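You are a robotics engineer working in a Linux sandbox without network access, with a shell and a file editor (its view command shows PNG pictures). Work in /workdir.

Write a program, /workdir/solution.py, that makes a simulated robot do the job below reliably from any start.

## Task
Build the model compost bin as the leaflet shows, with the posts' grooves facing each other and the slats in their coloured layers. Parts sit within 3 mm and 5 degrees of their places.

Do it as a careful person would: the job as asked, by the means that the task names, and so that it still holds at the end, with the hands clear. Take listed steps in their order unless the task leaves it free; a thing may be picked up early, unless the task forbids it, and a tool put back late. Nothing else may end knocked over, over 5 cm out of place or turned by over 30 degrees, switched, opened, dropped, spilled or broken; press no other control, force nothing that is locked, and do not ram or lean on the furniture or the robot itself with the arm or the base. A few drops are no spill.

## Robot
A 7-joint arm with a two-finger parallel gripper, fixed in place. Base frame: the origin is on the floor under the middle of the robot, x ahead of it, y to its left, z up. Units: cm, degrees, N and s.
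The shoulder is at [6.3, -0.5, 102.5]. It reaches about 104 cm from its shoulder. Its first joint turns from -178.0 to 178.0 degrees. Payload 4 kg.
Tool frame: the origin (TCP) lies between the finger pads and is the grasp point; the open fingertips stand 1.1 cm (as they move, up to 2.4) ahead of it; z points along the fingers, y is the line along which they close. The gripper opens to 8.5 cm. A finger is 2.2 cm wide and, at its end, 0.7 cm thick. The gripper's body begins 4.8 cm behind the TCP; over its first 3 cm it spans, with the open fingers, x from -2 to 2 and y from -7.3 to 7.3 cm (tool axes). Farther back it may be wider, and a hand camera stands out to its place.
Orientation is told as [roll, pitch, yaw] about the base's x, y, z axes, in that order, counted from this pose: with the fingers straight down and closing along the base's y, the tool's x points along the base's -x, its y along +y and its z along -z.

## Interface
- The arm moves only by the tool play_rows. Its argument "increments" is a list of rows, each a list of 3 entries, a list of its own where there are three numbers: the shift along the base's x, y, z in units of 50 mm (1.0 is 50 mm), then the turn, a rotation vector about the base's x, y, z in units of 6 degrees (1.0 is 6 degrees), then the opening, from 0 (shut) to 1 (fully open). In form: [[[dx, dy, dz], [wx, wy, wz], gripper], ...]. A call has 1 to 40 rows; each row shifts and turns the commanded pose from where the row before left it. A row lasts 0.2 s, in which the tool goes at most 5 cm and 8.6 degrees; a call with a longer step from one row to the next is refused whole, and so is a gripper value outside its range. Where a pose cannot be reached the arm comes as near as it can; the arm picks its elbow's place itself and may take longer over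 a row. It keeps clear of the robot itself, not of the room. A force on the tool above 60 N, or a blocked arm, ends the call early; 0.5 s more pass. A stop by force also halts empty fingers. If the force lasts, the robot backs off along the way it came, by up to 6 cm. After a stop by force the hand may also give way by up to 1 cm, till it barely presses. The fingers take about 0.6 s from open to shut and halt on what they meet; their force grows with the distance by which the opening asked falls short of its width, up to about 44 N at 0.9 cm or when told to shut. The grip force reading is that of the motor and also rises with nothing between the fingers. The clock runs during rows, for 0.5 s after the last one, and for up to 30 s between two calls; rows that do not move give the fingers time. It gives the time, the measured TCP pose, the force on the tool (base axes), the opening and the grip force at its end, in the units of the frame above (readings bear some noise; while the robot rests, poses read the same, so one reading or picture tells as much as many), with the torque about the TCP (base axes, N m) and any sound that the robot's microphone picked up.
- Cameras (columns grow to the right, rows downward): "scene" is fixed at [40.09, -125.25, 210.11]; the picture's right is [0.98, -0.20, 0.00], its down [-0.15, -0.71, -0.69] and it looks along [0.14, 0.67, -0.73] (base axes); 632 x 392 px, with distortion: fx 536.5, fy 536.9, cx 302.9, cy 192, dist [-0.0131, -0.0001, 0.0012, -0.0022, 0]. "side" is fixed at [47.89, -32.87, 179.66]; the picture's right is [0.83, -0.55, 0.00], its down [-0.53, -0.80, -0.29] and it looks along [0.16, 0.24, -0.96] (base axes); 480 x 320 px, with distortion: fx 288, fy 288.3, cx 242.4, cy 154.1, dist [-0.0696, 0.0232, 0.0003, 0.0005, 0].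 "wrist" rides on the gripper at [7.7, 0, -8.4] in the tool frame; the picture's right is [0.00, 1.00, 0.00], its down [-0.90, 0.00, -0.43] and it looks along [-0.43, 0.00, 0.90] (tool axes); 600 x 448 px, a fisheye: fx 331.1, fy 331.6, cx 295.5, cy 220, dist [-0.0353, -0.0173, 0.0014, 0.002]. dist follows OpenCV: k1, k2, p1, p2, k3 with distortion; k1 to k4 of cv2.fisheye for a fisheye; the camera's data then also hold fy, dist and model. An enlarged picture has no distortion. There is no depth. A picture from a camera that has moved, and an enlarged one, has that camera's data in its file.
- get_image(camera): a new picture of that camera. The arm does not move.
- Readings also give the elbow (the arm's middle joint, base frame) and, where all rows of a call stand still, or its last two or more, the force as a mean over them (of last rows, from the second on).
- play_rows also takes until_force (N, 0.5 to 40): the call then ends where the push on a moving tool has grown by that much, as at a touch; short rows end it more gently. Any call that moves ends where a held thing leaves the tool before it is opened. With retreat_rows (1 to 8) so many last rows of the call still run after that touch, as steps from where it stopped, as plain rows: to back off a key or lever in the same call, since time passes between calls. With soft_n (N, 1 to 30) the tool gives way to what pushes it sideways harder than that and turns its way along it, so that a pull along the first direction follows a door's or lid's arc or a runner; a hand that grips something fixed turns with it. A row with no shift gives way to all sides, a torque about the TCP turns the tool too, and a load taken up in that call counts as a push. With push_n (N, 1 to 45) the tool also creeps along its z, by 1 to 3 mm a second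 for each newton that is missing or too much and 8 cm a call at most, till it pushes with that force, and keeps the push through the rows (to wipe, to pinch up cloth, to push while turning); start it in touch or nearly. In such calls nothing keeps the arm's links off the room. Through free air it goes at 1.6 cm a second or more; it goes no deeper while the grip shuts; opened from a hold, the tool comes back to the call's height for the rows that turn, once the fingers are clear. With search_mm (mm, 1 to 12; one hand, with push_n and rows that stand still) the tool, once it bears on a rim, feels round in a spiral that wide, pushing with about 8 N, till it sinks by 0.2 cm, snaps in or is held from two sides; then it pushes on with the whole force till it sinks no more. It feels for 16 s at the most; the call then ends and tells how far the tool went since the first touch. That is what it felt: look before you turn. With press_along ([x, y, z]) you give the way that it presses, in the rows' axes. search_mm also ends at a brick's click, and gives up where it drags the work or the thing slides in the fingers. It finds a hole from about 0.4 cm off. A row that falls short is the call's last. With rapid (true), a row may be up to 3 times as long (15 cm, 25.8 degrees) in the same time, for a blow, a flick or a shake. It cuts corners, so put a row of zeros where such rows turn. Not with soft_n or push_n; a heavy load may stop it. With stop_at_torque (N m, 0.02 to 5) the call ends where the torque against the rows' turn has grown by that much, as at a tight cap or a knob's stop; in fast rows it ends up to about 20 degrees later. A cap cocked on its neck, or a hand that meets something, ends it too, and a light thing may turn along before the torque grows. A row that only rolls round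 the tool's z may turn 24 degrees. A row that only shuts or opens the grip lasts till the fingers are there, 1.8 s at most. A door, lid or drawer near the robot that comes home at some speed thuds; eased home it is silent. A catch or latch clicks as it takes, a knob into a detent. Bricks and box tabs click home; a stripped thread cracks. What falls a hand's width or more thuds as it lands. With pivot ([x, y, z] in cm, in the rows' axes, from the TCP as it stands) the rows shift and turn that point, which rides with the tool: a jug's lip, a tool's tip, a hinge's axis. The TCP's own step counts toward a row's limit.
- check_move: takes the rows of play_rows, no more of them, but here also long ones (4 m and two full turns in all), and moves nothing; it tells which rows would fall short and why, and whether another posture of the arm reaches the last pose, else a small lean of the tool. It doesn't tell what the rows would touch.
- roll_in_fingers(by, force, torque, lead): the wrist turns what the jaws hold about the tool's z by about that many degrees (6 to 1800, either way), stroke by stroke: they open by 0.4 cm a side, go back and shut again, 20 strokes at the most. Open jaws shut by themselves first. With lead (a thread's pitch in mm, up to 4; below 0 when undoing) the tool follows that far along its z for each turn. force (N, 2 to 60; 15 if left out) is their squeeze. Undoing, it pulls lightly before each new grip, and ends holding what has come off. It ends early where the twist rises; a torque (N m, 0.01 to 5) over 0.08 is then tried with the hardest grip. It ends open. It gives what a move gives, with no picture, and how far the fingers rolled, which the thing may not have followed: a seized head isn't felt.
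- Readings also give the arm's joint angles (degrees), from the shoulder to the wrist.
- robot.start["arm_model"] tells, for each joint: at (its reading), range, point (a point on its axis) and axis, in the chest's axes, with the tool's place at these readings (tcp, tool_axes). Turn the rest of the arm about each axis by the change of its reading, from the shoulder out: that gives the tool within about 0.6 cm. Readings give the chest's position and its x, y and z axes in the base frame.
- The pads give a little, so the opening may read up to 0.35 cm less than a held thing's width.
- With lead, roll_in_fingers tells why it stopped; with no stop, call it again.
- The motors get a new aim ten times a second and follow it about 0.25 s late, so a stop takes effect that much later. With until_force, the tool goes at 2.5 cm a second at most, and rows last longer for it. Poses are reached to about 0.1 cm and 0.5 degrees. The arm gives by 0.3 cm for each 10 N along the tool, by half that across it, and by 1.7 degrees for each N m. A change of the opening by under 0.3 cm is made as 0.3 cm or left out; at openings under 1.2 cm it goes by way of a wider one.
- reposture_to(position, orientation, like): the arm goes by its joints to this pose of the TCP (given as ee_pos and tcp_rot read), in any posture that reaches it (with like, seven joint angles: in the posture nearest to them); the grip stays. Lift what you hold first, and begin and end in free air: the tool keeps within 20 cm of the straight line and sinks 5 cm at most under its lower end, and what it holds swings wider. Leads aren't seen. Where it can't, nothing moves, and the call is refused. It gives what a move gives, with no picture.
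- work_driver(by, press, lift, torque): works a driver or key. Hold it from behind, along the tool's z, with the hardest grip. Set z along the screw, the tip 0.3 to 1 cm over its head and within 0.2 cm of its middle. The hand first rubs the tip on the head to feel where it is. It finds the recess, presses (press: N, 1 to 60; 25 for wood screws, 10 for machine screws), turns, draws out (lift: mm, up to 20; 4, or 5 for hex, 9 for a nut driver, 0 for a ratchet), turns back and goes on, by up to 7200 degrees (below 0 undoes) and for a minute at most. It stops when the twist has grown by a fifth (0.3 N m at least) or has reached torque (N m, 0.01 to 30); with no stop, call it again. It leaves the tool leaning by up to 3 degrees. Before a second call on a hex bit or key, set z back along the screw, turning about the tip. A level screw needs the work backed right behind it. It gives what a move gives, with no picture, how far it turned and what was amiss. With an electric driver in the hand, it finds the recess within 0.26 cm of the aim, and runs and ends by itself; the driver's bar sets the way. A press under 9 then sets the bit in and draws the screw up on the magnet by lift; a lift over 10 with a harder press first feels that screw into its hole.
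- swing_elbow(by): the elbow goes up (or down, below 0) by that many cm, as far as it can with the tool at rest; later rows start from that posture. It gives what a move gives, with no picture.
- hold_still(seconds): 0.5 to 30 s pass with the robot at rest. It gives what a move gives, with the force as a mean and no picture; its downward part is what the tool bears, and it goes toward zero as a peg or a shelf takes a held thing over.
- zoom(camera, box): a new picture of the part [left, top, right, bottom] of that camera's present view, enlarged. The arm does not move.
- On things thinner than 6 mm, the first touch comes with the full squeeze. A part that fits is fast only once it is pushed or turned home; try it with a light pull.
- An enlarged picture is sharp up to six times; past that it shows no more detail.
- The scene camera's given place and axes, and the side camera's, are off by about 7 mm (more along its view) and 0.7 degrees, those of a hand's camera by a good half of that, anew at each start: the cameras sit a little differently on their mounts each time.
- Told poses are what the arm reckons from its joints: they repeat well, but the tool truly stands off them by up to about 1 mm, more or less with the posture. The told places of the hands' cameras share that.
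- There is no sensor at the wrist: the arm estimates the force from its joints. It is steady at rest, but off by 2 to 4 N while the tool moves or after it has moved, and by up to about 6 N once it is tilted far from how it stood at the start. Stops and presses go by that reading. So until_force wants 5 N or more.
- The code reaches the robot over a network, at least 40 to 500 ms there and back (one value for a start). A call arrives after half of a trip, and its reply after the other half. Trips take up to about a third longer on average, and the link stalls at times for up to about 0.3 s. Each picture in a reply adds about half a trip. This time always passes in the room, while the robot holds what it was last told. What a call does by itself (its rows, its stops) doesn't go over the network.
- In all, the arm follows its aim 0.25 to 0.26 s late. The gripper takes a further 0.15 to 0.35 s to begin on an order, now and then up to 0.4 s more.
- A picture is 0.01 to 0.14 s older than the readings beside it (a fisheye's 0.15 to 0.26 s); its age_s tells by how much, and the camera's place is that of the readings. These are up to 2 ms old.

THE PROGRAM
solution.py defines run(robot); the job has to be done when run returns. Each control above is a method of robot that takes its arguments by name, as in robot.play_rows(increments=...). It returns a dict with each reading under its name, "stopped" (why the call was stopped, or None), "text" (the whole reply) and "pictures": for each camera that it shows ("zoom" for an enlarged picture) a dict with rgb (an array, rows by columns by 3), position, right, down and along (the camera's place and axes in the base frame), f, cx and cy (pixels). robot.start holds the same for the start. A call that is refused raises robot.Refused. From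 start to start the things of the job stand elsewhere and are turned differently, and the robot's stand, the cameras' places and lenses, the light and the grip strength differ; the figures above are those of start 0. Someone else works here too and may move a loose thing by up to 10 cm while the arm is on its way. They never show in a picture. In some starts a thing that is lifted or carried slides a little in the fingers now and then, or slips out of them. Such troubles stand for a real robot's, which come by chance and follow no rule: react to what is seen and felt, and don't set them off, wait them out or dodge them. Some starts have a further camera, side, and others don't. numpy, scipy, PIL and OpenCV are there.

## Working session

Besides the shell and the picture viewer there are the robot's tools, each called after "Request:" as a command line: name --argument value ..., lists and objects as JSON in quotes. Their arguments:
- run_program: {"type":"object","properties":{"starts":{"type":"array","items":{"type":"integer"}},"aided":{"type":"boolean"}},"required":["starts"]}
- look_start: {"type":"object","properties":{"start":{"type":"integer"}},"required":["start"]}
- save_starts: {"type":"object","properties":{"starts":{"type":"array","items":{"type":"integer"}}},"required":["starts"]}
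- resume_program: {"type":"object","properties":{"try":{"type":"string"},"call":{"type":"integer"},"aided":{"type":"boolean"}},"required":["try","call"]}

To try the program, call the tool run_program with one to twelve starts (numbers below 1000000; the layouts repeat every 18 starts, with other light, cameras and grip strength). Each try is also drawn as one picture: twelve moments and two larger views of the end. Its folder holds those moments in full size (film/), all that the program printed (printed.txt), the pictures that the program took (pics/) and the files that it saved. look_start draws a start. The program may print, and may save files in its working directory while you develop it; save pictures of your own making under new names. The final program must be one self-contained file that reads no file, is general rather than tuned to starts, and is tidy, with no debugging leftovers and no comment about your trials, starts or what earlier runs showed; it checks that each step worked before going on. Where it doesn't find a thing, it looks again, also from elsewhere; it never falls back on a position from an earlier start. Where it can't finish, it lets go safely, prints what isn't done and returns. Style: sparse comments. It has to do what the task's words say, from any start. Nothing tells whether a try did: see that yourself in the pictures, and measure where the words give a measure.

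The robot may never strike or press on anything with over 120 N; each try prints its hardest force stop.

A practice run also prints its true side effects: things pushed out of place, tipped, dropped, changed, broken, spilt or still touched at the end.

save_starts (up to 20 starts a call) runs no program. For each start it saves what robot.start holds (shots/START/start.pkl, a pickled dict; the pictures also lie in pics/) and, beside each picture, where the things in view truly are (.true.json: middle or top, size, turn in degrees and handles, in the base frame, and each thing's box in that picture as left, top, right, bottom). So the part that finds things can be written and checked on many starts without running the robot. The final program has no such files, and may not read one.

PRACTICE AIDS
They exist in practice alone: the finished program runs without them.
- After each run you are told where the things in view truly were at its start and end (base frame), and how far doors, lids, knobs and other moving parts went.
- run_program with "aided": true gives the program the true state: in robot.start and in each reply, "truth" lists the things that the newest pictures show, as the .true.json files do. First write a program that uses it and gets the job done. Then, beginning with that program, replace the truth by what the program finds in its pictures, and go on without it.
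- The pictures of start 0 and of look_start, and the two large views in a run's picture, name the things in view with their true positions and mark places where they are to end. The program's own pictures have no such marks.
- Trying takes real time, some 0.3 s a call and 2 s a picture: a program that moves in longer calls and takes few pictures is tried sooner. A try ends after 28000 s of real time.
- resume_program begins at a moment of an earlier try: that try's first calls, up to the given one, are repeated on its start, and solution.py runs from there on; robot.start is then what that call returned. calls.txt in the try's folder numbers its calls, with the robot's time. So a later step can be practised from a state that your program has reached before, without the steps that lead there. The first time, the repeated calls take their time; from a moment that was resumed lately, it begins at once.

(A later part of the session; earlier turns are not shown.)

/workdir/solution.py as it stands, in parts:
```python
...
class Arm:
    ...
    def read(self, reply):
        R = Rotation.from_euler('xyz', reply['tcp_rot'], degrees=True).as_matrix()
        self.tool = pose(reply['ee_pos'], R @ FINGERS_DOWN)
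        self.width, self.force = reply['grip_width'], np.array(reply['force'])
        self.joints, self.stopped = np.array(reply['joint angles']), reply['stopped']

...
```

```bash
cd /workdir && cat > lint.py <<'E'
import ast,builtins,collections,re
src=open('solution.py').read(); t=ast.parse(src)
words=collections.Counter(re.findall(r'[A-Za-z_][A-Za-z_0-9]*',src))
defs=set()
for n in ast.walk(t):
    if isinstance(n,(ast.FunctionDef,ast.ClassDef)): defs.add(n.name)
    if isinstance(n,ast.Name) and isinstance(n.ctx,ast.Store): defs.add(n.id)
    if isinstance(n,ast.Attribute) and isinstance(n.ctx,ast.Store): defs.add(n.attr)
    if isinstance(n,ast.arg): defs.add(n.arg)
    if isinstance(n,ast.alias): defs.add(n.asname or n.name)
    if isinstance(n,ast.ExceptHandler) and n.name: defs.add(n.name)
print('once:',[d for d in defs if words[d]<2])
print('undefined:',{n.id for n in ast.walk(t) if isinstance(n,ast.Name) and isinstance(n.ctx,ast.Load) and n.id not in defs and not hasattr(builtins,n.id)})
for f in ast.walk(t):
    if isinstance(f,ast.FunctionDef):
        st={n.id for n in ast.walk(f) if isinstance(n,ast.Name) and isinstance(n.ctx,ast.Store)}|{a.arg for a in f.args.args}
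        ld={n.id for n in ast.walk(f) if isinstance(n,ast.Name) and isinstance(n.ctx,ast.Load)}
        u=st-ld-{'_','self'}
        if u: print(f.name,f.lineno,u)
attrs_st={n.attr for n in ast.walk(t) if isinstance(n,ast.Attribute) and isinstance(n.ctx,ast.Store)}
attrs_ld={n.attr for n in ast.walk(t) if isinstance(n,ast.Attribute) and isinstance(n.ctx,ast.Load)}
print('attrs never read',attrs_st-attrs_ld)
E
python lint.py; grep -n "#" solution.py; awk 'length>135{print NR": "$0}' solution.py
```

```text
once: ['run']
undefined: set()
attrs never read {'force'}
16:# ---------------------------------------------------------------- geometry
253:# ---------------------------------------------------------------- the kit
292:# ---------------------------------------------------------------- pictures and model fitting
492:# ---------------------------------------------------------------- finding things by colour
496:# Ranges, with their softness, of redness, blueness and brightness.
654:# ---------------------------------------------------------------- the arm
719:# The camera itself, and the space between the knuckles that it sees through.
811:# ---------------------------------------------------------------- grasps and paths
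857:# Turns that bring each part onto itself.
861:# Turns that change no more than where a post has its grooves.
863:# A tool pose in the frame of a part; the fields may be arrays.
1040:# ---------------------------------------------------------------- looking at the table
1042:# Spreads of a guessed pose, along and about three axes.
1247:        # A post that is upside down, or has risen in its socket, still matches in good part.
1285:# ---------------------------------------------------------------- finding the parts
1545:# ---------------------------------------------------------------- choosing the next move
1628:                if part.kind == 'slat':  # the grooves hide its ends, and leave it no play lengthwise
1812:# ---------------------------------------------------------------- picking and placing
1814:# The points of each part that enter first, and how far they may be off.
1324:             p for kind, T in zip(('rack', 'tray'), spots) for p in self.confirm(kind, [(T, 1)], 0, views, 1, None, range(-4, 5), 2.0, 0.25)]
1445:         found = peaks(plan * zone * (GROUND[..., 0] < self.back()) * np.where(likely, 1.0, 0.3), (1.6, 1.6), [0], count, 0.01, contrast)
1670:                     tip_up = T @ pose(-DIAL_R * T[2, :3] * [1, 1, 0]) @ turned(ry(REST_TILT + 10)) @ pose(DIAL_R * T[2, :3] * [1, 1, 0])
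```

```bash
cd /workdir && sed -n 420,860p solution.py
```

```text
    ticks = np.arange(-round(span / step), round(span / step) + 1) * step
    shifts = np.array(list(itertools.product(ticks, ticks))) @ plane
    found = []
    for T in guesses:
        total, count = np.zeros(len(shifts)), 10
        for v in views:
            lines = carry(T, v.visible(shape, T, others))
            if not len(lines):
                continue
            lines = lines[::1 + len(lines) // 90]
            uv, middle = v.project(lines), lines.mean(1)
            ny, nx = (unit(uv[:, 1] - uv[:, 0]) * [-1, 1]).T
            tensor = v.sample(v.gradients(0.6 * step * v.scale(middle[0])), v.project(middle + shifts[:, None]))
            across = (tensor * np.stack([nx * nx, 2 * nx * ny, ny * ny], 1)).sum(2)
            energy = tensor[..., 0] + tensor[..., 2]
            total += ((2 * across - energy) / (energy + 60) * (energy / (energy + 1000) + 1) / 2).sum(1)
            count += len(lines)
        found.append((total.max() / count, shifted(T, shifts[total.argmax()])))
    return [T for _, T in sorted(found, key=lambda f: -f[0])[:keep]]


def fit_held(views, shape, T, sigma, pads, levelled=False):
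    """Pose of a held part: as it was taken or levelled, unless a slide along the pads fits clearly better."""
    shifts = sorted(np.r_[-0.45:0.5:0.15], key=abs) if levelled else [0]
    firm = max((fit(views, shape, T @ pose([x, 0, 0]), sigma * [0.3, 1, 0.2, 1, 0.1, 1], (), 0.15, pads) for x in shifts),
               key=lambda f: f[1])
    if firm[1] > (0.74 if levelled else 0.95):
        return firm

    def pivoted(angles):
        return [pads @ turned(ry(a)) @ inv(pads) @ T for a in angles]

    def merit(found):
        change = np.r_[difference(np.eye(4), inv(pads) @ found[0] @ inv(T) @ pads)] / sigma
        return found[1] - 0.1 * np.log1p(0.1 * norm(change[::2]) ** 2)

    plane = pads[:3, [0, 2]].T
    near, far = pivoted(np.r_[-18:19:1.5]), pivoted(np.r_[19.5:39:1.5, -19.5:-39:-1.5])
    sunk = [shifted(S, 2.4 * plane[1]) for S in near]
    guesses = [T] + [S for around, span in ((near, 0.5), (near, 1.4), (far, 0.7), (sunk, 1.2))
                     for S in scan(views, shape, around, span, span / 16, (), 3, plane)]
    slid = max((fit(views, shape, S, sigma, (), 0.15, pads) for S in guesses), key=merit)
    if slid[1] < 0.7:
        slid = max([slid] + [fit(views, shape, S, sigma * [1, 3, 1, 6, 1, 6], (), 0.4, pads) for S in guesses], key=merit)
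    return slid if merit(slid) > firm[1] + 0.05 else firm


def calibrate(views, base, mount, others=()):
    """Error of the camera's mount and pose of the base, from pictures of the base."""
    shape = SHAPES['base']
    flat = [2, 2, 1, 0.2, 0.2, 5]
    seen = []
    for v in views:
        guesses = [raised(base, h) @ turned(rz(a)) for a in range(-4, 5, 2) for h in (-2, -1, 0, 1, 2)]
        guesses = scan([v.remount(mount)], shape, guesses, 2.0, 0.15, others)
        T, share = max((fit([v], shape, S, [1, 1, 2, 2, 2, 3], others) for S in guesses), key=lambda f: f[1])
        if share > 0.6:
            lines = v.visible(shape, T, others)
            seen.append((v, lines, v.match(carry(T, lines), 0.1)))
    if len(seen) < 4:
        return None

    def residual(x):
        T = nudged(base, x[6:])
        return np.concatenate([v.remount(x[:6]).misfit(carry(T, lines), m) for v, lines, m in seen])

    x = np.r_[mount, np.zeros(6)]
    for noise in (1.0, 0.3, 0.1, 0.04):
        x = descend(residual, x, np.array([1.0] * 6 + flat), np.concatenate([m[3] for *_, m in seen]), noise)
    return x[:6], nudged(base, x[6:]), float(np.median(np.abs(residual(x))))


# ---------------------------------------------------------------- finding things by colour

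CELL = 0.2
GROUND = np.stack(np.meshgrid(np.arange(24, 96, CELL), np.arange(-80, 64, CELL), [0.0], indexing='ij'), -1)[:, :, 0]
# Ranges, with their softness, of redness, blueness and brightness.
MATERIALS = {
    'base': ((-0.06, 0.14, 0.06), (-0.14, 0.18, 0.08), (0.26, 0.62, 0.08)),
    'wood': ((0.12, 0.26, 0.05), (-0.55, -0.16, 0.08), (0.5, 2, 0.1)),
    'post': ((0.25, 0.58, 0.04), (-1.5, -0.25, 0.1), (0.16, 2, 0.1)),
    'lid': ((-3, -0.27, 0.1), (-0.62, 0.1, 0.1), (-1, 2, 0.1)),
    'brown': ((0.27, 0.78, 0.08), (-4, 1, 0.1), (-1, 0.38, 0.08)),
    'green': ((-0.78, -0.08, 0.1), (-4, -0.55, 0.1), (-1, 2, 0.1)),
    'yellow': ((0.17, 0.37, 0.06), (-4, -0.75, 0.15), (0.2, 2, 0.08)),
}
ALIKE = {'post': ('post', 'yellow', 'brown'), 'yellow': ('yellow', 'post'), 'brown': ('brown', 'post', 'tube'),
         'tube': ('tube', 'brown'), 'green': ('green',), 'lid': ('lid', 'green')}


def band(x, low, high, soft):
    return np.clip((x - low) / soft + 0.5, 0, 1) * np.clip((high - x) / soft + 0.5, 0, 1)


def table_white(views):
    """The colour of the white table; its hue is taken from where the pictures are not overexposed."""
    samples = []
    for v in views:
        uv = v.project(GROUND[60:300:4, 50:620:4] + TABLE * UP)
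        samples.append(v.sample(v.image, uv)[v.covers(uv)])
    table = np.concatenate(samples)
    low, high = table.min(1), table.max(1)
    grey = table[(high < 248) & (low > 0.75 * high) & (low > 0.55 * np.percentile(low, 80))]
    hue = np.median(grey / grey[:, 1:2], 0)
    return hue * np.median(table[(low >= np.percentile(low, 70)) & (low <= np.percentile(low, 92))] / hue, 0).max()


def tint(view, material):
    """How well each pixel matches a material, judged against the white of the table."""
    grain = float(np.clip(view.focal[0] / 500, 1, 2.5))
    r, g, b = cv2.split((cv2.GaussianBlur(view.image, (0, 0), 0.7 * grain) + 2) / (view.white + 2))
    red, blue = np.log(r / g) + 0.1 * g, np.log(b / g)
    if material == 'tube':
        return band(r - g, -0.04, 0.05, 0.02) * band(g - b, -1, 0.11, 0.03) * band(g, -1, 0.29, 0.06)
    reds, blues, greens = MATERIALS[material]
    return band(red, *reds) * band(blue, *blues) * band(g, *greens)


def strange_edges(view, outlines):
    """How dense round each pixel the sharp edges are that the known outlines do not account for."""
    def slope(blur):
        smooth = cv2.GaussianBlur(np.log(view.image + 100), (0, 0), blur)
        return np.hypot(cv2.Sobel(smooth, -1, 1, 0), cv2.Sobel(smooth, -1, 0, 1)).mean(2)

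    cm, grain = view.focal[0] / (view.eye[2] - TABLE), view.focal[0] / 500
    unknown, uv = np.ones(view.size[::-1], np.float32), view.project(outlines)
    cv2.polylines(unknown, uv[view.covers(uv, -200).all(1)].astype(np.int32), False, 0, int(0.6 * cm))
    fine = slope(grain)
    sharp = np.clip((fine - 1.3 * slope(3 * grain) - 2 * np.median(fine)) / 0.04 - 0.25, 0, 1) * unknown
    return cv2.GaussianBlur(sharp, (0, 0), 0.4 * cm)


def colour_share(views, material, shape, T, others):
    """The share of a shape's visible surface that has the material's colour."""
    matching, total = 0.0, 0.5
    for v in views:
        points, area = shape.facets(T, v.eye)
        uv = v.project(points)
        area = area * (v.covers(uv) & ~Solids(v.hand + list(others)).hide(v.eye, points))
        matching, total = matching + area @ v.sample(tint(v, material), uv), total + area.sum()
    return matching / total


def unobstructed(view, z, solids):
    """The coarse cells of a plane in whose direction the picture shows none of the solids."""
    points = GROUND[1::3, 1::3] + z * UP
    free = view.covers(view.project(points), 8)
    free[free] = ~Solids(solids).hide(view.eye, view.eye + 1.5 * (points[free] - view.eye))
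    return cv2.erode(free.astype(np.float32), np.ones((3, 3)))


def plan_view(views, cue, heights, known=()):
    """Map over the table of where the pictures agree at the given heights on a material, or on another cue."""
    total = weight = 1e-4
    for v in views:
        match = np.sqrt(cue(v) if callable(cue) else tint(v, cue))
        for z in heights:
            if z not in v.plans:
                points = GROUND[1::3, 1::3] + z * UP
                sharpness = np.minimum(v.scale(points) / 6, 2.0) ** 3
                v.plans[z] = v.project(points).astype(np.float32), (unobstructed(v, z, v.hand) * sharpness).astype(np.float32)
            uv, w = v.plans[z]
            uv, w = (cv2.resize(a, GROUND.shape[1::-1]) for a in (uv, w * unobstructed(v, z, known) if known else w))
            total, weight = total + w * v.sample(match, uv), weight + w
    return ((total / (weight + 0.05)) ** 2).astype(np.float32)


def peaks(plan, half, yaws, count, least=0.2, contrast=0.8):
    """Places and turns at which a rectangle of the given half size stands out in a map."""
    n = int((np.hypot(*half) + 1) / CELL) + 2
    offsets = np.stack(np.meshgrid(*[np.arange(-n, n + 1) * CELL] * 2, indexing='ij'), -1)
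    score, turn = np.full(plan.shape, -1.0), np.zeros(plan.shape)
    for yaw in yaws:
        out = (np.abs(offsets @ rz(yaw)[:2, :2]) - half).max(-1)
        inside, around = band(out, -99, 0, CELL), band(out, 0, 1, CELL)
        match = cv2.filter2D(plan, -1, inside / inside.sum() - contrast * around / around.sum())
        score, turn = np.maximum(score, match), np.where(match > score, yaw, turn)
    found = []
    while len(found) < count and score.max() > least:
        at = np.unravel_index(score.argmax(), score.shape)
        T = pose(GROUND[at], rz(turn[at]))
        found.append((T, float(score[at])))
        score[(np.abs(carry(inv(T), GROUND)[..., :2]) < 2 * np.array(half) + 0.6).all(-1)] = -1
    return found


def covered(view, solids):
    """The pixels of an enlarged picture that show one of the solids."""
    uv = np.stack(np.meshgrid(*[np.arange(2.5, n, 6) for n in view.size]), -1)
    rays = np.dstack([(uv - view.centre) / view.focal, np.ones(uv.shape[:2])]) @ view.axes.T
    hit = np.isfinite(Solids(solids).hit(view.eye, rays.reshape(-1, 3))).reshape(uv.shape[:2])
    return cv2.resize(hit.astype(np.float32), view.rgb.shape[1::-1])


def evidence(view, material, alike, screens):
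    """For each pixel, how much it speaks for or against a thing of the material that is not yet known."""
    vote = tint(view, material) - 0.45
    vote = np.where(covered(view, view.hand + screens) > 0.2, np.maximum(vote, 0), vote) * (covered(view, view.hand + alike) < 0.2)
    vote[[0, -1]] = vote[:, [0, -1]] = 0
    return cv2.GaussianBlur(vote, (0, 0), 2.0)


def lump(views, votes, centre, world):
    """Middle and axes (shortest first) of the largest piece of free space near a centre that all pictures vote for."""
    ticks = np.arange(-11, 11.1, 0.4)
    grid = np.stack(np.meshgrid(ticks, ticks, np.arange(0.2, 20, 0.4), indexing='ij'), -1) + [*centre[:2], TABLE]
    opinions = np.array([v.sample(vote, v.project(grid)) for v, vote in zip(views, votes)])
    full = (np.maximum(opinions, 0) + 2 * np.minimum(opinions, 0)).sum(0) > 0.7
    full[full] = world.distances(grid[full]).min(0) > 0
    pieces, count = ndimage.label(full, np.ones((3, 3, 3)))
    points = grid[pieces == np.bincount(pieces.ravel())[1:].argmax() + 1] if count else []
    if len(points) < 20:
        return None
    return points.mean(0), np.linalg.eigh(np.cov(points.T))[1].T


def cover_best(views, votes, shape, T, floor, penalty):
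    """The pose near T in which the shape's outlines hold the most votes, and their sum."""
    frame = pose(carry(T, shape.middle))
    rest = inv(frame) @ T

    def loss(x):
        S = nudged(frame, x) @ rest
        total = 40 * penalty(S)
        for v, vote in zip(views, votes):
            points, area = shape.facets(S, v.eye)
            total -= (area * np.clip((points[:, 2] - floor) / 0.3 + 0.5, 0, 1)) @ v.sample(vote, v.project(points))
        return total

    best = optimize.minimize(loss, np.zeros(6), method='Nelder-Mead', options=dict(
        initial_simplex=np.r_[np.zeros((1, 6)), np.diag([0.8, 0.8, -0.8, 12, 12, 12])], xatol=0.1, fatol=0.02, maxfev=450))
    return nudged(frame, best.x) @ rest, -best.fun


# ---------------------------------------------------------------- the arm

SHOULDER = np.array([6.0, 0.0, 102.48])
UPPER_ARM, FOREARM, HAND_LENGTH, FULL_OPENING = 42.07, 31.44, 30.95, 8.5
FINGERS_DOWN = np.diag([-1.0, 1.0, -1.0])


class Trouble(Exception):
    """A step did not go as planned."""


def attitude(heading, lean=0.0):
    """Tool axes with the camera's side towards `heading` and the fingers leaning that way."""
    return rz(heading + 180) @ FINGERS_DOWN @ ry(lean)


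def joints_for(T):
    """Joint angles with the elbow straight above the arm; NaN for poses out of range."""
    def corner(a, b, opposite):
        return np.degrees(np.arccos(np.clip((a * a + b * b - opposite ** 2) / (2 * a * b), -1, 1)))

    w = T[..., :3, 3] - HAND_LENGTH * T[..., :3, 2] - SHOULDER
    d, outward = norm(w, axis=-1), unit(w * [1, 1, 0])
    j2, j4 = slant(w) - corner(d, UPPER_ARM, FOREARM), 180 - corner(UPPER_ARM, FOREARM, d)
    pitch = np.radians(j2 + j4)[..., None]
    fore, across = np.sin(pitch) * outward + np.cos(pitch) * UP, np.cross(UP, outward)
    M = np.stack([np.cross(across, fore), across, fore], -2) @ T[..., :3, :3] * [-1, -1, 1]
    j5, j6, j7 = -bearing(M[..., 2]), slant(M[..., 2]), -bearing(M[..., 2, :] * [-1, 1, 0])
    valid = (36 < d) & (d < 73) & (w[..., 0] > 10) & (np.abs(j5) < 90) & (15 < j6) & (j6 < 113) & (np.abs(j7) < 168)
    return np.where(valid[..., None], np.stack([bearing(w), j2, 0 * d, j4, j5, j6, j7], -1), np.nan)


def tool_for(q):
    fore = rz(q[0]) @ ry(q[1] + q[3])
    R = fore @ rz(-q[4]) @ ry(q[5]) @ rz(180 - q[6])
    return pose(SHOULDER + UPPER_ARM * (rz(q[0]) @ ry(q[1]))[:, 2] + FOREARM * fore[:, 2] + HAND_LENGTH * R[:, 2], R)


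def strain(T):
    """Cost of poses near the ends of the arm's range, infinite beyond them."""
    elbow, wrist, roll = np.moveaxis(joints_for(T)[..., [3, 5, 6]], -1, 0)
    excess = (32 - elbow) / 14, (np.abs(roll) - 140) / 25, (wrist - 100) / 10, (35 - wrist) / 15
    return np.where(np.isnan(elbow), np.inf, (np.maximum(0, excess) ** 2).sum(0))


def fingertip(width):
    return np.sqrt(5.715 ** 2 - (width / 2 - 0.55) ** 2) - 3.29


def link(a, b, radius, half_x):
    a, b = np.array([0, *a]), np.array([0, *b])
    return pose((a + b) / 2, rx(bearing((b - a)[1:]))), np.array([half_x, norm(b - a) / 2 + 0.6 * radius, radius]), False


def hand_solids(width):
    y, z, k = width / 2, fingertip(width), width / FULL_OPENING
    knuckle = (5.6 + 1.0 * k, -6.5 - 2.0 * k)
    finger = [block((-1.1, 1.1), (y, y + 0.75), (z - 1.3, z)), block((-1.1, 1.1), (y, y + 1.4), (z - 4.0, z - 1.3)),
              link((y + 0.8, z - 4.7), (y + 2.5, z - 5.1), 0.75, 1.4), link((y + 2.5, z - 5.1), knuckle, 0.75, 1.35),
              link((1.3, -8.4), (y + 0.7, z - 5.3), 0.6, 1.95), link((3.0, -9.0), knuckle, 0.75, 1.35)]
    body = [block((-3.1, 3.1), (-4.2, 4.2), (-10.2, -7.8)), block((-5.35, -3), (-1.65, 1.65), (-12.1, -8.4)),
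            rod(3.75, (-14.2, -10.2)), rod(4.7, (-31, -14.2)), block((3.3, 7.7), (-4.5, 4.5), (-16.3, -14.2))]
    return finger + placed(turned(rz(180)), finger) + body


# The camera itself, and the space between the knuckles that it sees through.
SEE_THROUGH = [(pose([8.2, 0, -9.95], ry(-25.5)), np.array([1.3, 1.6, 1.3]), False), block((-2, 2), (-2.3, 2.3), (-7.8, -4.8))]
HAND_SKINS = {}


def hand_skin(width):
    key = round(width, 1)
    if key not in HAND_SKINS:
        solids = hand_solids(key) + SEE_THROUGH
        HAND_SKINS[key] = np.concatenate([skin([s], 0.7 if s[0][2, 3] > -7.5 else 1.5) for s in solids])
    return HAND_SKINS[key]


class Arm:
    """Moves the tool; `aim` is the commanded pose and `tool` the measured one."""

    def __init__(self, robot):
        self.robot = robot
        self.opening, self.loaded = FULL_OPENING, False
        self.read(robot.start)
        self.aim = self.tool

    def read(self, reply):
        R = Rotation.from_euler('xyz', reply['tcp_rot'], degrees=True).as_matrix()
        self.tool = pose(reply['ee_pos'], R @ FINGERS_DOWN)
        self.width, self.force = reply['grip_width'], np.array(reply['force'])
        self.joints, self.stopped = np.array(reply['joint angles']), reply['stopped']

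    def check_hold(self):
        if self.loaded and (self.width < 0.1 or 'left the tool' in (self.stopped or '')):
            self.aim = self.tool
            raise Trouble('a part slipped out of the fingers')

    def follow(self, path, pace=4.0, **options):
        """Goes through the poses at `pace` cm a row; returns False if something stopped it."""
        rows, grip = [], self.opening / FULL_OPENING
        for A, B in zip([self.aim] + path, path + path[-1:] * 2):
            shift, turn = difference(A, B)
            n = int(max(norm(shift) / pace, norm(turn) / np.clip(3 * pace, 3.6, 8))) + 1
            rows += [[(shift / n / 5).tolist(), (turn / n / 6).tolist(), grip]] * n
        rows.append([[0, 0, 0], [0, 0, 0], grip])
        for k in range(0, len(rows), 40):
            self.read(self.robot.play_rows(increments=rows[k:k + 40], **options))
            self.check_hold()
            if self.stopped:
                self.aim = self.tool
                return False
        self.aim = path[-1]
        return True

    def move(self, *path, pace=4.0):
        """A move through free air."""
        for _ in range(3):
            if not self.follow(list(path), pace):
                raise Trouble('the arm was stopped: %s' % self.stopped)
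            shift, turn = difference(self.aim, self.tool)
            if norm(shift) < 0.16 and norm(turn) < 0.8:
                return
            self.aim, path = self.tool, path[-1:]
        if norm(shift) > 0.5 or norm(turn) > 2:
            raise Trouble('the arm fell short of its goal')

    def settle(self, goal, points, tolerance):
        """Moves end a little off, by chance: steps aside and back till the points are over their marks."""
        wanted = carry(goal, points)
        for k in range(20):
            miss, limit = (carry(self.tool, points) - wanted) * [1, 1, 0], tolerance * (1 + k / 15)
            if norm(miss, axis=1).max() < limit:
                break
            if norm(miss - miss.mean(0), axis=1).max() > 0.7 * limit:
                aim = pose(self.aim[:3, 3], rz(0.3 * difference(self.tool, goal)[1][2]) @ self.aim[:3, :3])
                aside = pose(aim[:3, 3], rz((2.4 + k % 3 * 0.4) * (-1) ** k) @ aim[:3, :3])
            else:
                aim = shifted(self.aim, -0.4 * miss.mean(0))
                aside = shifted(aim, rz(137 * k) @ [0.5, 0, 0])
            if not self.follow([aside, aside, aim]):
                raise Trouble('the arm was stopped: %s' % self.stopped)

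    def set_opening(self, opening):
        self.opening, self.loaded = float(np.clip(opening, 0, FULL_OPENING)), False
        self.follow([self.aim] * 2)

    def raise_elbow(self):
        if abs(self.joints[2]) > 28:
            self.read(self.robot.swing_elbow(by=30))

    def reposture(self, T):
        angles = Rotation.from_matrix(T[:3, :3] @ FINGERS_DOWN).as_euler('xyz', degrees=True)
        self.read(self.robot.reposture_to(position=T[:3, 3].tolist(), orientation=angles.tolist(), like=joints_for(T).tolist()))
        self.aim = self.tool


# ---------------------------------------------------------------- grasps and paths

class Part:
    """A thing in pose T; `hints` are poses to try first if it gets lost. It is `parked` if no way to the bin was open."""

    def __init__(self, kind, T, colour=None):
        self.kind, self.shape, self.T, self.colour = kind, SHAPES[kind], T, colour
        self.hints, self.parked = [], False
        self.name = '%s %s' % (colour, kind) if colour else kind
        self.material = colour or ('post' if kind == 'holder' else kind)

    def solids(self, grow=0.0):
        return placed(self.T, self.shape.solids, grow)

    @property
    def skin(self):
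        return carry(self.T, self.shape.skin)

    @property
    def middle(self):
        return carry(self.T, self.shape.middle)

    @property
    def upright(self):
        return slant(self.T[:3, 2]) < 8


def backed(T, by):
    return shifted(T, -by * T[:3, 2])


def resting(shape, axes):
    """The pose with these axes that has the shape on the ground, its middle over the origin."""
    T = turned(axes) @ pose(-shape.middle)
    return raised(T, -carry(T, shape.skin)[:, 2].min())


def about_middle(kind, turns):
    middle = SHAPES[kind].middle
    return np.array([pose(middle, R) @ pose(-middle) for R in turns])


def yaws(n):
    return np.array([turned(rz(360 * k / n)) for k in range(n)])


# Turns that bring each part onto itself.
TWINS = {'post': yaws(1), 'tube': yaws(24), 'lid': yaws(4), 'thermometer': yaws(24),
         'slat': about_middle('slat', [rz(0), rz(180), rx(180), ry(180)])}
FLIP = {kind: about_middle(kind, [rx(180)])[0] for kind in TWINS}
```

```bash
cd /workdir && sed -n 860,1250p solution.py
```

```text
FLIP = {kind: about_middle(kind, [rx(180)])[0] for kind in TWINS}
# Turns that change no more than where a post has its grooves.
POST_TURNS = np.r_[yaws(4), yaws(4) @ FLIP['post']]
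# A tool pose in the frame of a part; the fields may be arrays.
Grasp = namedtuple('Grasp', 'G width cost')
PLAY, BACK_OFF = 1.4, 5.0


def family(width, headings, leans, contacts, frames=yaws(1)):
    """Grasps through contacts given as point, depth between the fingers and cost."""
    return [Grasp(F @ backed(pose(point, attitude(heading, lean)), fingertip(width) - depth), width, cost)
            for F in frames for heading in headings for lean in leans for point, depth, cost in contacts]


def grasps_of(kind):
    all_round = range(0, 360, 15)
    if kind in ('post', 'tube'):
        length, width, headings, step = (POST_H, 2.4, all_round[::6], 5) if kind == 'post' else (TUBE_H, 2.2, all_round, 10)
        grasps = family(width, headings, range(-120, 121, step), [
            ([0, 0, length - down], depth, 0.4 * (3 - depth) + 0.2 * (down - 1.5))
            for down in (1.5, 4.5) for depth in (3.0, 1.0, 0.3, -0.3)])
        if kind == 'post':
            grasps += family(width, headings, range(-70, 71, 5), [([0, 0, length - 1.5], 1.0, 6.0)], [FLIP[kind]])
    elif kind == 'slat':
        grasps = family(0.6, (0, 180), range(-65, 66, 5), [
            ([x, 0, SLAT_H - down], 1.0, (x / 2.5) ** 2 + cost)
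            for x in np.arange(-4, 4.1, 0.5) for down, cost in ((0.8, 0), (0.5, 0.3), (0.2, 0.6), (-0.25, 8))], TWINS[kind][::2])
        for lean in range(-70, 71, 5):
            grasps += family(SLAT_H, (0, 180), [lean], [
                ([x, 0, 1.1 * abs(np.sin(np.radians(lean))) - reach], 0.0, (x / 4) ** 2 + 1.5 - reach)
                for x in range(-4, 5, 2) for reach in (0.15, 0.7, 1.4)], TWINS[kind][::2] @ pose(SLAT_H / 2 * UP, rx(90)))
    elif kind == 'lid':
        grasps = family(4.4, all_round, range(-20, 21, 5), [([0, 0, LID_H + up], 1.0, up - 1.3) for up in (1.35, 1.55, 1.75)])
    else:
        stem_in_view = [*range(-48, 7, 6), *range(72, 121, 6)]
        grasps = family(2 * DIAL_R, all_round, stem_in_view, [([0, 0, z], 1.0, 2 * z - 1.2) for z in (0.6, 1.0, 1.3)])
        grasps += family(2 * STEM_R, all_round, range(82, 181, 7), [
            ([0, 0, z], depth, 2 + 4 * (1 - depth) ** 2) for z in (-1.7, -2.4, -3.5, -4.7, -5.9) for depth in (0.0, 0.3, 0.8)])
    return Grasp(*map(np.array, zip(*grasps)))


GRASPS = {kind: grasps_of(kind) for kind in TWINS}


def effort(T, rise):
    """Cost of working in these tool poses and above them; the camera sees worse from below."""
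    lean = 180 - slant(T[..., :3, 2])
    cost = (lean / 35) ** 2 * np.where(T[..., 2, 0] > -0.02, 1, 2.5) + 4 * np.log1p((T[..., 2, 1] / 0.3) ** 2)
    able = lean < 75
    cost[able] += strain(T[able]) + 0.5 * strain(raised(T[able], rise))
    return np.where(able, cost, np.inf)


def cramped(world, poses, width):
    gap = 0.6
    for T in poses:
        gap = world.gap(carry(T, hand_skin(width)), gap)
        if gap < 0.12:
            return np.inf
    return 3 * ((0.6 - gap) / 0.45) ** 2


def best_transfer(T, lift, grasps, goals, extras, drop, pick_world, place_world, bound):
    """Cost, grasp and goal's index of the cheapest way for a part from T to a goal. With T None it is already held."""
    costs = grasps.cost + (0 if T is None else effort(T @ grasps.G, lift))
    usable = np.flatnonzero(costs < bound)
    costs = costs[usable] + [effort(goal @ grasps.G[usable], drop + 1.5) + extra for goal, extra in zip(goals, extras)]
    best, picks, tried = None, {}, 0
    for option in np.argsort(costs, None):
        cost, index, k = costs.flat[option], option // len(usable), usable[option % len(usable)]
        if cost >= bound or tried > 1500:
            break
        G, width = grasps.G[k], grasps.width[k]
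        if k not in picks:
            picks[k] = 0 if T is None else cramped(
                pick_world, [backed(T @ G, d) for d in (0, 1, 2.5, BACK_OFF)] + [raised(T @ G, lift)], width + PLAY)
        cost += picks[k]
        if cost < bound:
            tried += 1
            cost += cramped(place_world, [raised(goals[index] @ G, h) for h in np.linspace(0, drop + 1, 5)], width + 0.8)
        if cost < bound:
            bound, best = cost, (cost, Grasp(G, width, 0.0), index)
    return best


def lifted(T, height):
    """The pose at a greater height, drawn towards the robot if it would be out of reach."""
    T = raised(T, max(0.0, height - T[2, 3]))
    inward = unit((SHOULDER - T[:3, 3]) * [1, 1, 0])
    return next((S for d in range(0, 16) for S in [shifted(T, d * inward)] if strain(S) < np.inf), None)


def line(*poses):
    out = []
    for A, B in zip(poses, poses[1:]):
        shift, turn = difference(A, B)
        out += [between(A, B, s) for s in np.linspace(0, 1, int(max(norm(shift) / 1.5, norm(turn) / 4.5)) + 2)[1:]]
    return out


def clear(path, body, world, margin):
    return all(world.gap(carry(T, body), 2.0) >= margin for T in path)


def hop(start, goal, body, world, margin):
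    """A direct way to a pose nearby."""
    shift, turn = difference(start, goal)
    if norm(shift[:2]) < 9 and norm(turn) < 35:
        for path in ([goal], [raised(start, max(0, shift[2])), raised(goal, max(0, -shift[2])), goal]):
            if clear(line(start, *path), body, world, margin) and strain(np.array(path)).max() < np.inf:
                return path
    return None


def high_route(start, goal, body, world, margin, ceiling):
    """Poses that lead the body (points in the tool's frame) over everything."""
    for extra in (0, 3, 6, 10):
        a, b = (lifted(T, ceiling + extra + T[2, 3] - carry(T, body)[:, 2].min()) for T in (start, goal))
        if a is None or b is None:
            continue
        qa, qb = joints_for(a), joints_for(b)
        n = int(max(norm(a[:3, 3] - b[:3, 3]) / 3.3, np.abs(qb - qa).max() / 5.5, norm(difference(a, b)[1]) / 6)) + 1
        swing = [tool_for(q) for q in np.linspace(qa, qb, n + 1)]
        if clear(swing, body, world, 1.5) and clear(line(start, a) + line(b, goal), body, world, margin):
            return swing + [goal]
    return None


def cheapest_walk(cost, height, ends):
    """Lattice nodes (turn, x, y) of the cheapest way between two of them."""
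    cost[:, [0, -1]] = cost[:, :, [0, -1]] = np.inf
    strides = np.array(cost.strides) // cost.itemsize
    steps = np.array([(1, 0, 0), (0, 1, 0), (0, 0, 1), (0, 1, 1), (0, 1, -1)])
    a = np.flatnonzero(cost < np.inf)[:, None].repeat(len(steps), 1)
    b = np.minimum(a + steps @ strides, cost.size - 1)
    weight = (norm(steps, axis=1) + np.abs(height.flat[a] - height.flat[b])) * (cost.flat[a] + cost.flat[b])
    edge = weight < np.inf
    first, last = ends @ strides
    onward = dijkstra(sparse.csr_matrix((weight[edge], (a[edge], b[edge])), (cost.size,) * 2), False, last, True)[1]
    walk = [first]
    while onward[walk[-1]] >= 0:
        walk.append(onward[walk[-1]])
    return np.unravel_index(walk, cost.shape) if walk[-1] == last else None


def low_route(start, goal, body, world, margin, load, hazard):
    """Poses that keep a load close over what it passes, and away from bad places to fall."""
    qa, qb = joints_for(start), joints_for(goal)
    if np.isnan(qa + qb).any():
        return None
    n = int(max(np.abs(qb - qa)[4:].max(), norm(difference(start, goal)[1])) / 12) + 1
    ground = GROUND[::round(1 / CELL), ::round(1 / CELL)]
    origins = ground.reshape(-1, 3) + 200 * UP
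    relief = 200 - Solids(placed(np.eye(4), world.solids, 1.8)).hit(origins, -UP).reshape(ground.shape[:2])
    ends = np.round([T[:2, 3] - ground[0, 0, :2] for T in (start, goal)]).astype(int)
    corner = np.maximum(ends.min(0) - 22, 0)
    xs, ys = (np.arange(a, b) for a, b in zip(corner, np.minimum(ends.max(0) + 23, relief.shape)))
    heights, costs = [], []
    for q in np.linspace(qa, qb, n + 1):
        R = tool_for(q)[:3, :3]
        points = body @ R.T
        points = points[np.argsort(points[:, 2])]
        cells, lowest = np.unique(np.round(points[:, :2]).astype(int), axis=0, return_index=True)
        heights.append(np.max([relief.take(xs + x, 0, mode='clip').take(ys + y, 1, mode='clip') - z
                               for (x, y), z in zip(cells, points[lowest, 2])], 0))
        T = np.tile(turned(R), (len(xs), len(ys), 1, 1))
        T[..., :3, 3] = ground[np.ix_(xs, ys)] + heights[-1][..., None] * UP
        fall = heights[-1] + (load @ R[2]).min() - TABLE
        costs.append(1 + (fall / 5) ** 2 + hazard(T[..., :3, 3] + R @ load.mean(0)) + strain(T))
    walk = cheapest_walk(np.array(costs), np.array(heights), np.c_[[0, n], ends - corner])
    if walk is None:
        return None
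    turn, x, y = ndimage.gaussian_filter1d(np.array(walk, float), 1.5, mode='nearest')
    z = ndimage.maximum_filter1d(np.array(heights)[walk], 5)
    places = np.c_[x, y, z] + [*corner + ground[0, 0, :2], 0]
    path = [pose(p, tool_for(qa + (qb - qa) * k / n)[:3, :3]) for p, k in zip(places[1:-1:2], turn[1:-1:2])]
    path = [raised(start, max(0, z[0] - start[2, 3])), *path, raised(goal, max(0, z[-1] - goal[2, 3])), goal]
    return path if clear(line(start, *path), body, world, min(margin, 0.7)) else None


# ---------------------------------------------------------------- looking at the table

# Spreads of a guessed pose, along and about three axes.
RESTING = np.array([0.6, 0.6, 0.06, 0.3, 0.3, 6.0])
FITTED = np.array([0.6, 0.6, 0.15, 0.6, 0.6, 6.0])
IN_GROOVES = np.array([0.02, 0.3, 0.3, 0.3, 2.0, 1.0])
FREE = np.array([1.0, 1.0, 1.0, 10.0, 10.0, 10.0])
IN_HAND = np.array([0.5, 0.04, 0.5, 0.5, 5.0, 0.5])
FLAT = ('base', 'rack', 'tray')
TABLE_TOP = block((20, 130), (-100, 100), (60, TABLE))
KIT = {('lid', None): 1, ('tube', None): 1, ('post', None): 4, **{('slat', c): 4 for c in COLOURS}, ('thermometer', None): 1}
RECESSES = {'post': 'socket', 'tube': 'hole', 'slat': 'slot'}
MARKS = {
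    'post': np.array(rectangle(1.4, 1.4, POST_H) + rectangle(0.7, 0.7, POST_H)),
    'tube': ring(1.25, TUBE_H, 8)[:, 0],
    'slat': strokes(rectangle(6.6, 0.4, SLAT_H), 1.5)[:, 0],
    'lid': np.r_[ring(2.3, LID_H + COLLAR_H, 12)[:, 0], strokes(rectangle(8.8, 8.8, LID_H), 6)[:, 0]],
    'thermometer': np.r_[ring(DIAL_R, DIAL_H / 2, 8)[:, 0], np.outer([-2, -4, -6, -7], UP)],
    'socket': strokes(rectangle(1.5, 1.5, 0), 1.0)[:, 0],
    'hole': ring(1.4, 0, 12)[:, 0],
    'slot': strokes(rectangle(6.6, 0.5, 0), 1.5)[:, 0],
}


def marks(part):
    """The points of a part that a picture must show to measure it."""
    whole = part.kind in RECESSES and not part.upright or part.kind not in MARKS
    return part.skin[::5] if whole else carry(part.T, MARKS[part.kind])


def over(part, points, margin=0.0):
    """Whether points lie above a flat part."""
    return (np.abs(carry(inv(part.T), points)[..., :2]) < part.shape.solids[0][1][:2] + margin).all(-1)


def along(axis):
    return rz(bearing(axis)) @ ry(slant(axis))


class Scene:
    """The robot's knowledge of the table, and the means to look at it."""

    def __init__(self, robot):
        self.robot, self.arm = robot, Arm(robot)
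        self.mount, self.calibrated = np.zeros(6), False
        self.lens = View(robot.get_image(camera='wrist')['pictures']['wrist'], self.mount)
        self.camera = inv(self.arm.tool) @ self.lens.told
        self.base, self.fixtures, self.loose, self.built, self.homes = None, [], [], {}, []
        self.held = self.grip = self.white = None
        self.lost, self.unsure, self.slack = {}, True, 0.0

    def parts(self):
        return [p for p in [self.base, *self.fixtures, *self.loose, *self.built.values()] if p and p is not self.held]

    def flats(self):
        return [p for p in self.parts() if p.kind in FLAT]

    def screens(self, *without):
        return [s for p in self.parts() if p not in without for s in p.solids(0.03 if p.kind in FLAT else 0.08)]

    def back(self):
        """Where the leaflet may begin, behind the boards."""
        return max([p.skin[:, 0].max() for p in self.fixtures], default=82.0) + 3

    def front(self):
        """How near to the robot the table is sure to come."""
        return max(p.skin[:, 0].min() for p in self.fixtures if p.kind in FLAT) - 4

    def world(self, *without):
        """Everything the hand must avoid."""
        solids = [TABLE_TOP] + placed(pose([self.back(), 0, TABLE], ry(-48)), [block((0, 40), (-45, 40), (-20, 0))])
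        return Solids(solids + [s for p in self.parts() if p not in without
                                for s in p.solids(0.25 if p.kind in ('post', 'tube', 'holder') and p.upright else 0.0)])

    def floor(self, point):
        flats = [p for p in self.parts() if (p.kind in FLAT or p.kind == 'lid') and over(p, point)]
        return max([p.T[2, 3] + (LID_H if p.kind == 'lid' else 0) for p in flats], default=TABLE)

    def hazard(self, points):
        """How bad it is if the held part falls here: near the table's edge, off the boards, or into the bin."""
        boards = np.concatenate([p.skin for p in self.flats()])
        outside = np.maximum(boards.min(0) + [11, 5, 0] - points, points - boards.max(0) + 4)[..., :2].max(-1).clip(0)
        return (outside / 3) ** 2 + 4 * over(self.base, points, -3.5) * bool(self.held and self.held.kind == 'slat')

    def lose(self, part):
        """Takes a part off the map, to be looked for round its last pose."""
        self.loose = [p for p in self.loose if p is not part]
        self.built = {key: p for key, p in self.built.items() if p is not part}
        self.lost[part.name], part.hints = part, [part.T] + part.hints[:2]

    def load(self):
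        return carry(self.grip, self.held.shape.skin) if self.held else np.zeros((0, 3))

    def body(self):
        """The hand and its load, which may hang farther out by `slack`."""
        return np.concatenate([hand_skin(self.arm.width)] + [self.load() + s * UP for s in {0.0, self.slack}])

    def travel(self, goal):
        start, body, world = self.arm.tool, self.body(), self.world()
        way = start, goal, body, world, min(1.5, 0.8 * min(world.gap(carry(T, body)) for T in (start, goal)))
        ceiling = max([p.skin[:, 2].max() + 2.5 for p in self.parts()] + [TABLE + 18])
        path = hop(*way) or self.held and low_route(*way, self.load(), self.hazard) or high_route(*way, ceiling)
        if not path:
            raise Trouble('no clear way for the arm')
        pace = 3.0 if self.held else 4.5
        if len(path) > 3:
            self.arm.move(*path[:-1], pace=pace)
            self.arm.raise_elbow()
            path = path[-1:]
        self.arm.move(*path, pace=3.0)

    def in_the_way(self, tool, with_load=True):
        load = placed(tool @ self.grip, self.held.shape.solids, 0.08) if self.held and with_load else []
        return placed(tool, hand_solids(self.arm.width), 0.1 if with_load else 0.0) + load

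    def lens_at(self, tool):
        self.lens.told = tool @ self.camera
        return self.lens.remount(self.mount)

    def picture(self, points=None, margin=0.8, with_load=True):
        """A picture of the hand camera, enlarged round the points if there are any."""
        if points is None:
            shot = self.robot.get_image(camera='wrist')['pictures']['wrist']
        else:
            lens = self.lens_at(self.arm.tool)
            uv = np.clip(lens.project(points), 0, lens.size)
            half = np.clip(np.ptp(uv, axis=0).max() / 2 + margin * lens.scale(points).max(), 50, lens.size.min() / 2 - 1)
            centre = np.clip((uv.min(0) + uv.max(0)) / 2, half, lens.size - half)
            box = [int(x) for x in np.r_[centre - half, centre + half]]
            shot = self.robot.zoom(camera='wrist', box=box)['pictures']['zoom']
        return View(shot, self.mount, self.in_the_way(self.arm.tool, with_load), self.white)

    def facing(self, point, axes, distance, side=0.0):
        """The tool pose that has the point in the middle of the free part of the picture."""
        return pose(point - axes @ (self.camera[:3, 3] + [-0.19 * distance, side, 0.98 * distance]), axes)

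    def views_of(self, points, stances, margin=0.8):
        """Enlarged pictures from stances given as heading (from the robot's), lean, side step and distance."""
        centre, world, views = points.mean(0), self.world(), []
        for heading, lean, side, distance in stances:
            for change, more in itertools.product((0, 10, -10, 20, -20, 30), (0, -3, 3, -6, 7)):
                turn = bearing(centre - SHOULDER) + heading
                T = self.facing(centre, attitude(turn, lean + change * np.cos(np.radians(heading))), distance + more, side)
                if strain(T) < 2 and world.gap(carry(T, self.body())) > 2.5:
                    self.travel(T)
                    views.append(self.picture(points, margin))
                    break
        if not views:
            raise Trouble('no place to look from')
        return views

    def vantage(self, tool, landmarks, skip=0):
        """A pose near `tool`, turned like it, from which the landmarks are in plain view."""
        points = np.concatenate([marks(p) for p in landmarks]) + 0.12 * UP
        ahead, body, world = unit(tool[:3, 0] * [1, 1, 0]), self.body(), self.world()
        axes, screens = np.stack([ahead, np.cross(UP, ahead), UP]), self.screens(*landmarks)
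        steps = itertools.product((0, -4, 4, -8, -13), (0, 3.5, -3.5, 7, -7, 12, -12, 18, -18), (2.5, 5, 8, 11, 15, 20))
        found = []
        for step in sorted(steps, key=norm):
            if len(found) > skip and norm(step) / 40 > sorted(f[0] for f in found)[skip]:
                break
            T = shifted(tool, np.array(step) @ axes)
            if strain(T) > 3.5:
                continue
            lens = self.lens_at(T)
            hidden = ~lens.covers(lens.project(points), 12) | Solids(screens + self.in_the_way(T)).hide(lens.eye, points)
            cost = norm(step) / 40 + 2.5 * hidden.mean() + (max(0, slant(lens.eye - points.mean(0)) - 20) / 40) ** 2
            if self.held:
                cost += step[2] / 40 + self.hazard(carry(T, self.load().mean(0))) / 20
            if world.gap(carry(T, body)) > 1.8:
                found.append((cost, T))
        if len(found) <= skip:
            raise Trouble('no place to look from')
        return sorted(found, key=lambda f: f[0])[skip][1]

    def judge(self, part, views, found, others):
        """Edges confirm a part only as far as its colour is there too."""
        T, share = found
        if part.material not in ALIKE or part in self.built.values():
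            return T, share
        colour = colour_share(views, part.material, part.shape, T, others)
        return T, share * min(1.0, 0.1 + colour / 0.7)

    def refit(self, part, views, span=0.6, turns=(0,), sigma=RESTING, twins=yaws(1)):
        """Best pose of a part near its believed one, and how well the pictures confirm it."""
        others = self.screens(part, *(self.flats() if part.kind in RECESSES.values() else ()))
        frame = pose(marks(part).mean(0), rz(bearing(part.T[:3, 0])))
        if part.kind in FLAT or part.kind in RECESSES.values():
            sigma = sigma * [1, 1, 0, 0, 0, 1]
        guesses = [frame @ turned(rz(a)) @ inv(frame) @ part.T @ S for a in turns for S in twins]
        step = max(0.05, span / 12)
        guesses = [part.T] + scan(views, part.shape, guesses, span, step, others, min(4, len(guesses)))
        fits = [fit(views, part.shape, T, sigma, others, 2.5 * step, pose(marks(Part(part.kind, T)).mean(0), frame[:3, :3]))
                for T in guesses]
        T, share = max((self.judge(part, views, f, others) for f in fits), key=lambda f: f[1])
        return T, share

    def measure(self, part, fitted=False):
        """Updates a part from an enlarged picture; returns how far it was off, or None if it is not there."""
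        views = [self.picture(marks(part), 1.2)]
        built = part in self.built.values()
        twins = yaws(4 if part.kind == 'post' and part.upright and not built else 1)
        sigma = RESTING if not (fitted or built) else IN_GROOVES if part.kind == 'slat' else FITTED
        T, share = self.refit(part, views, 0.6, (0,), sigma, twins)
        if share < 0.7:
            wider = self.refit(part, views, 1.5, range(-12, 13, 3), sigma, twins)
            T, share = wider if wider[1] > share + 0.15 else (T, share)
        # A post that is upside down, or has risen in its socket, still matches in good part.
        if share < (0.5 if part.kind != 'post' else 0.8 if fitted else 0.65 if built else 0.5):
            return None
        shift, turn = difference(part.T, T)
```

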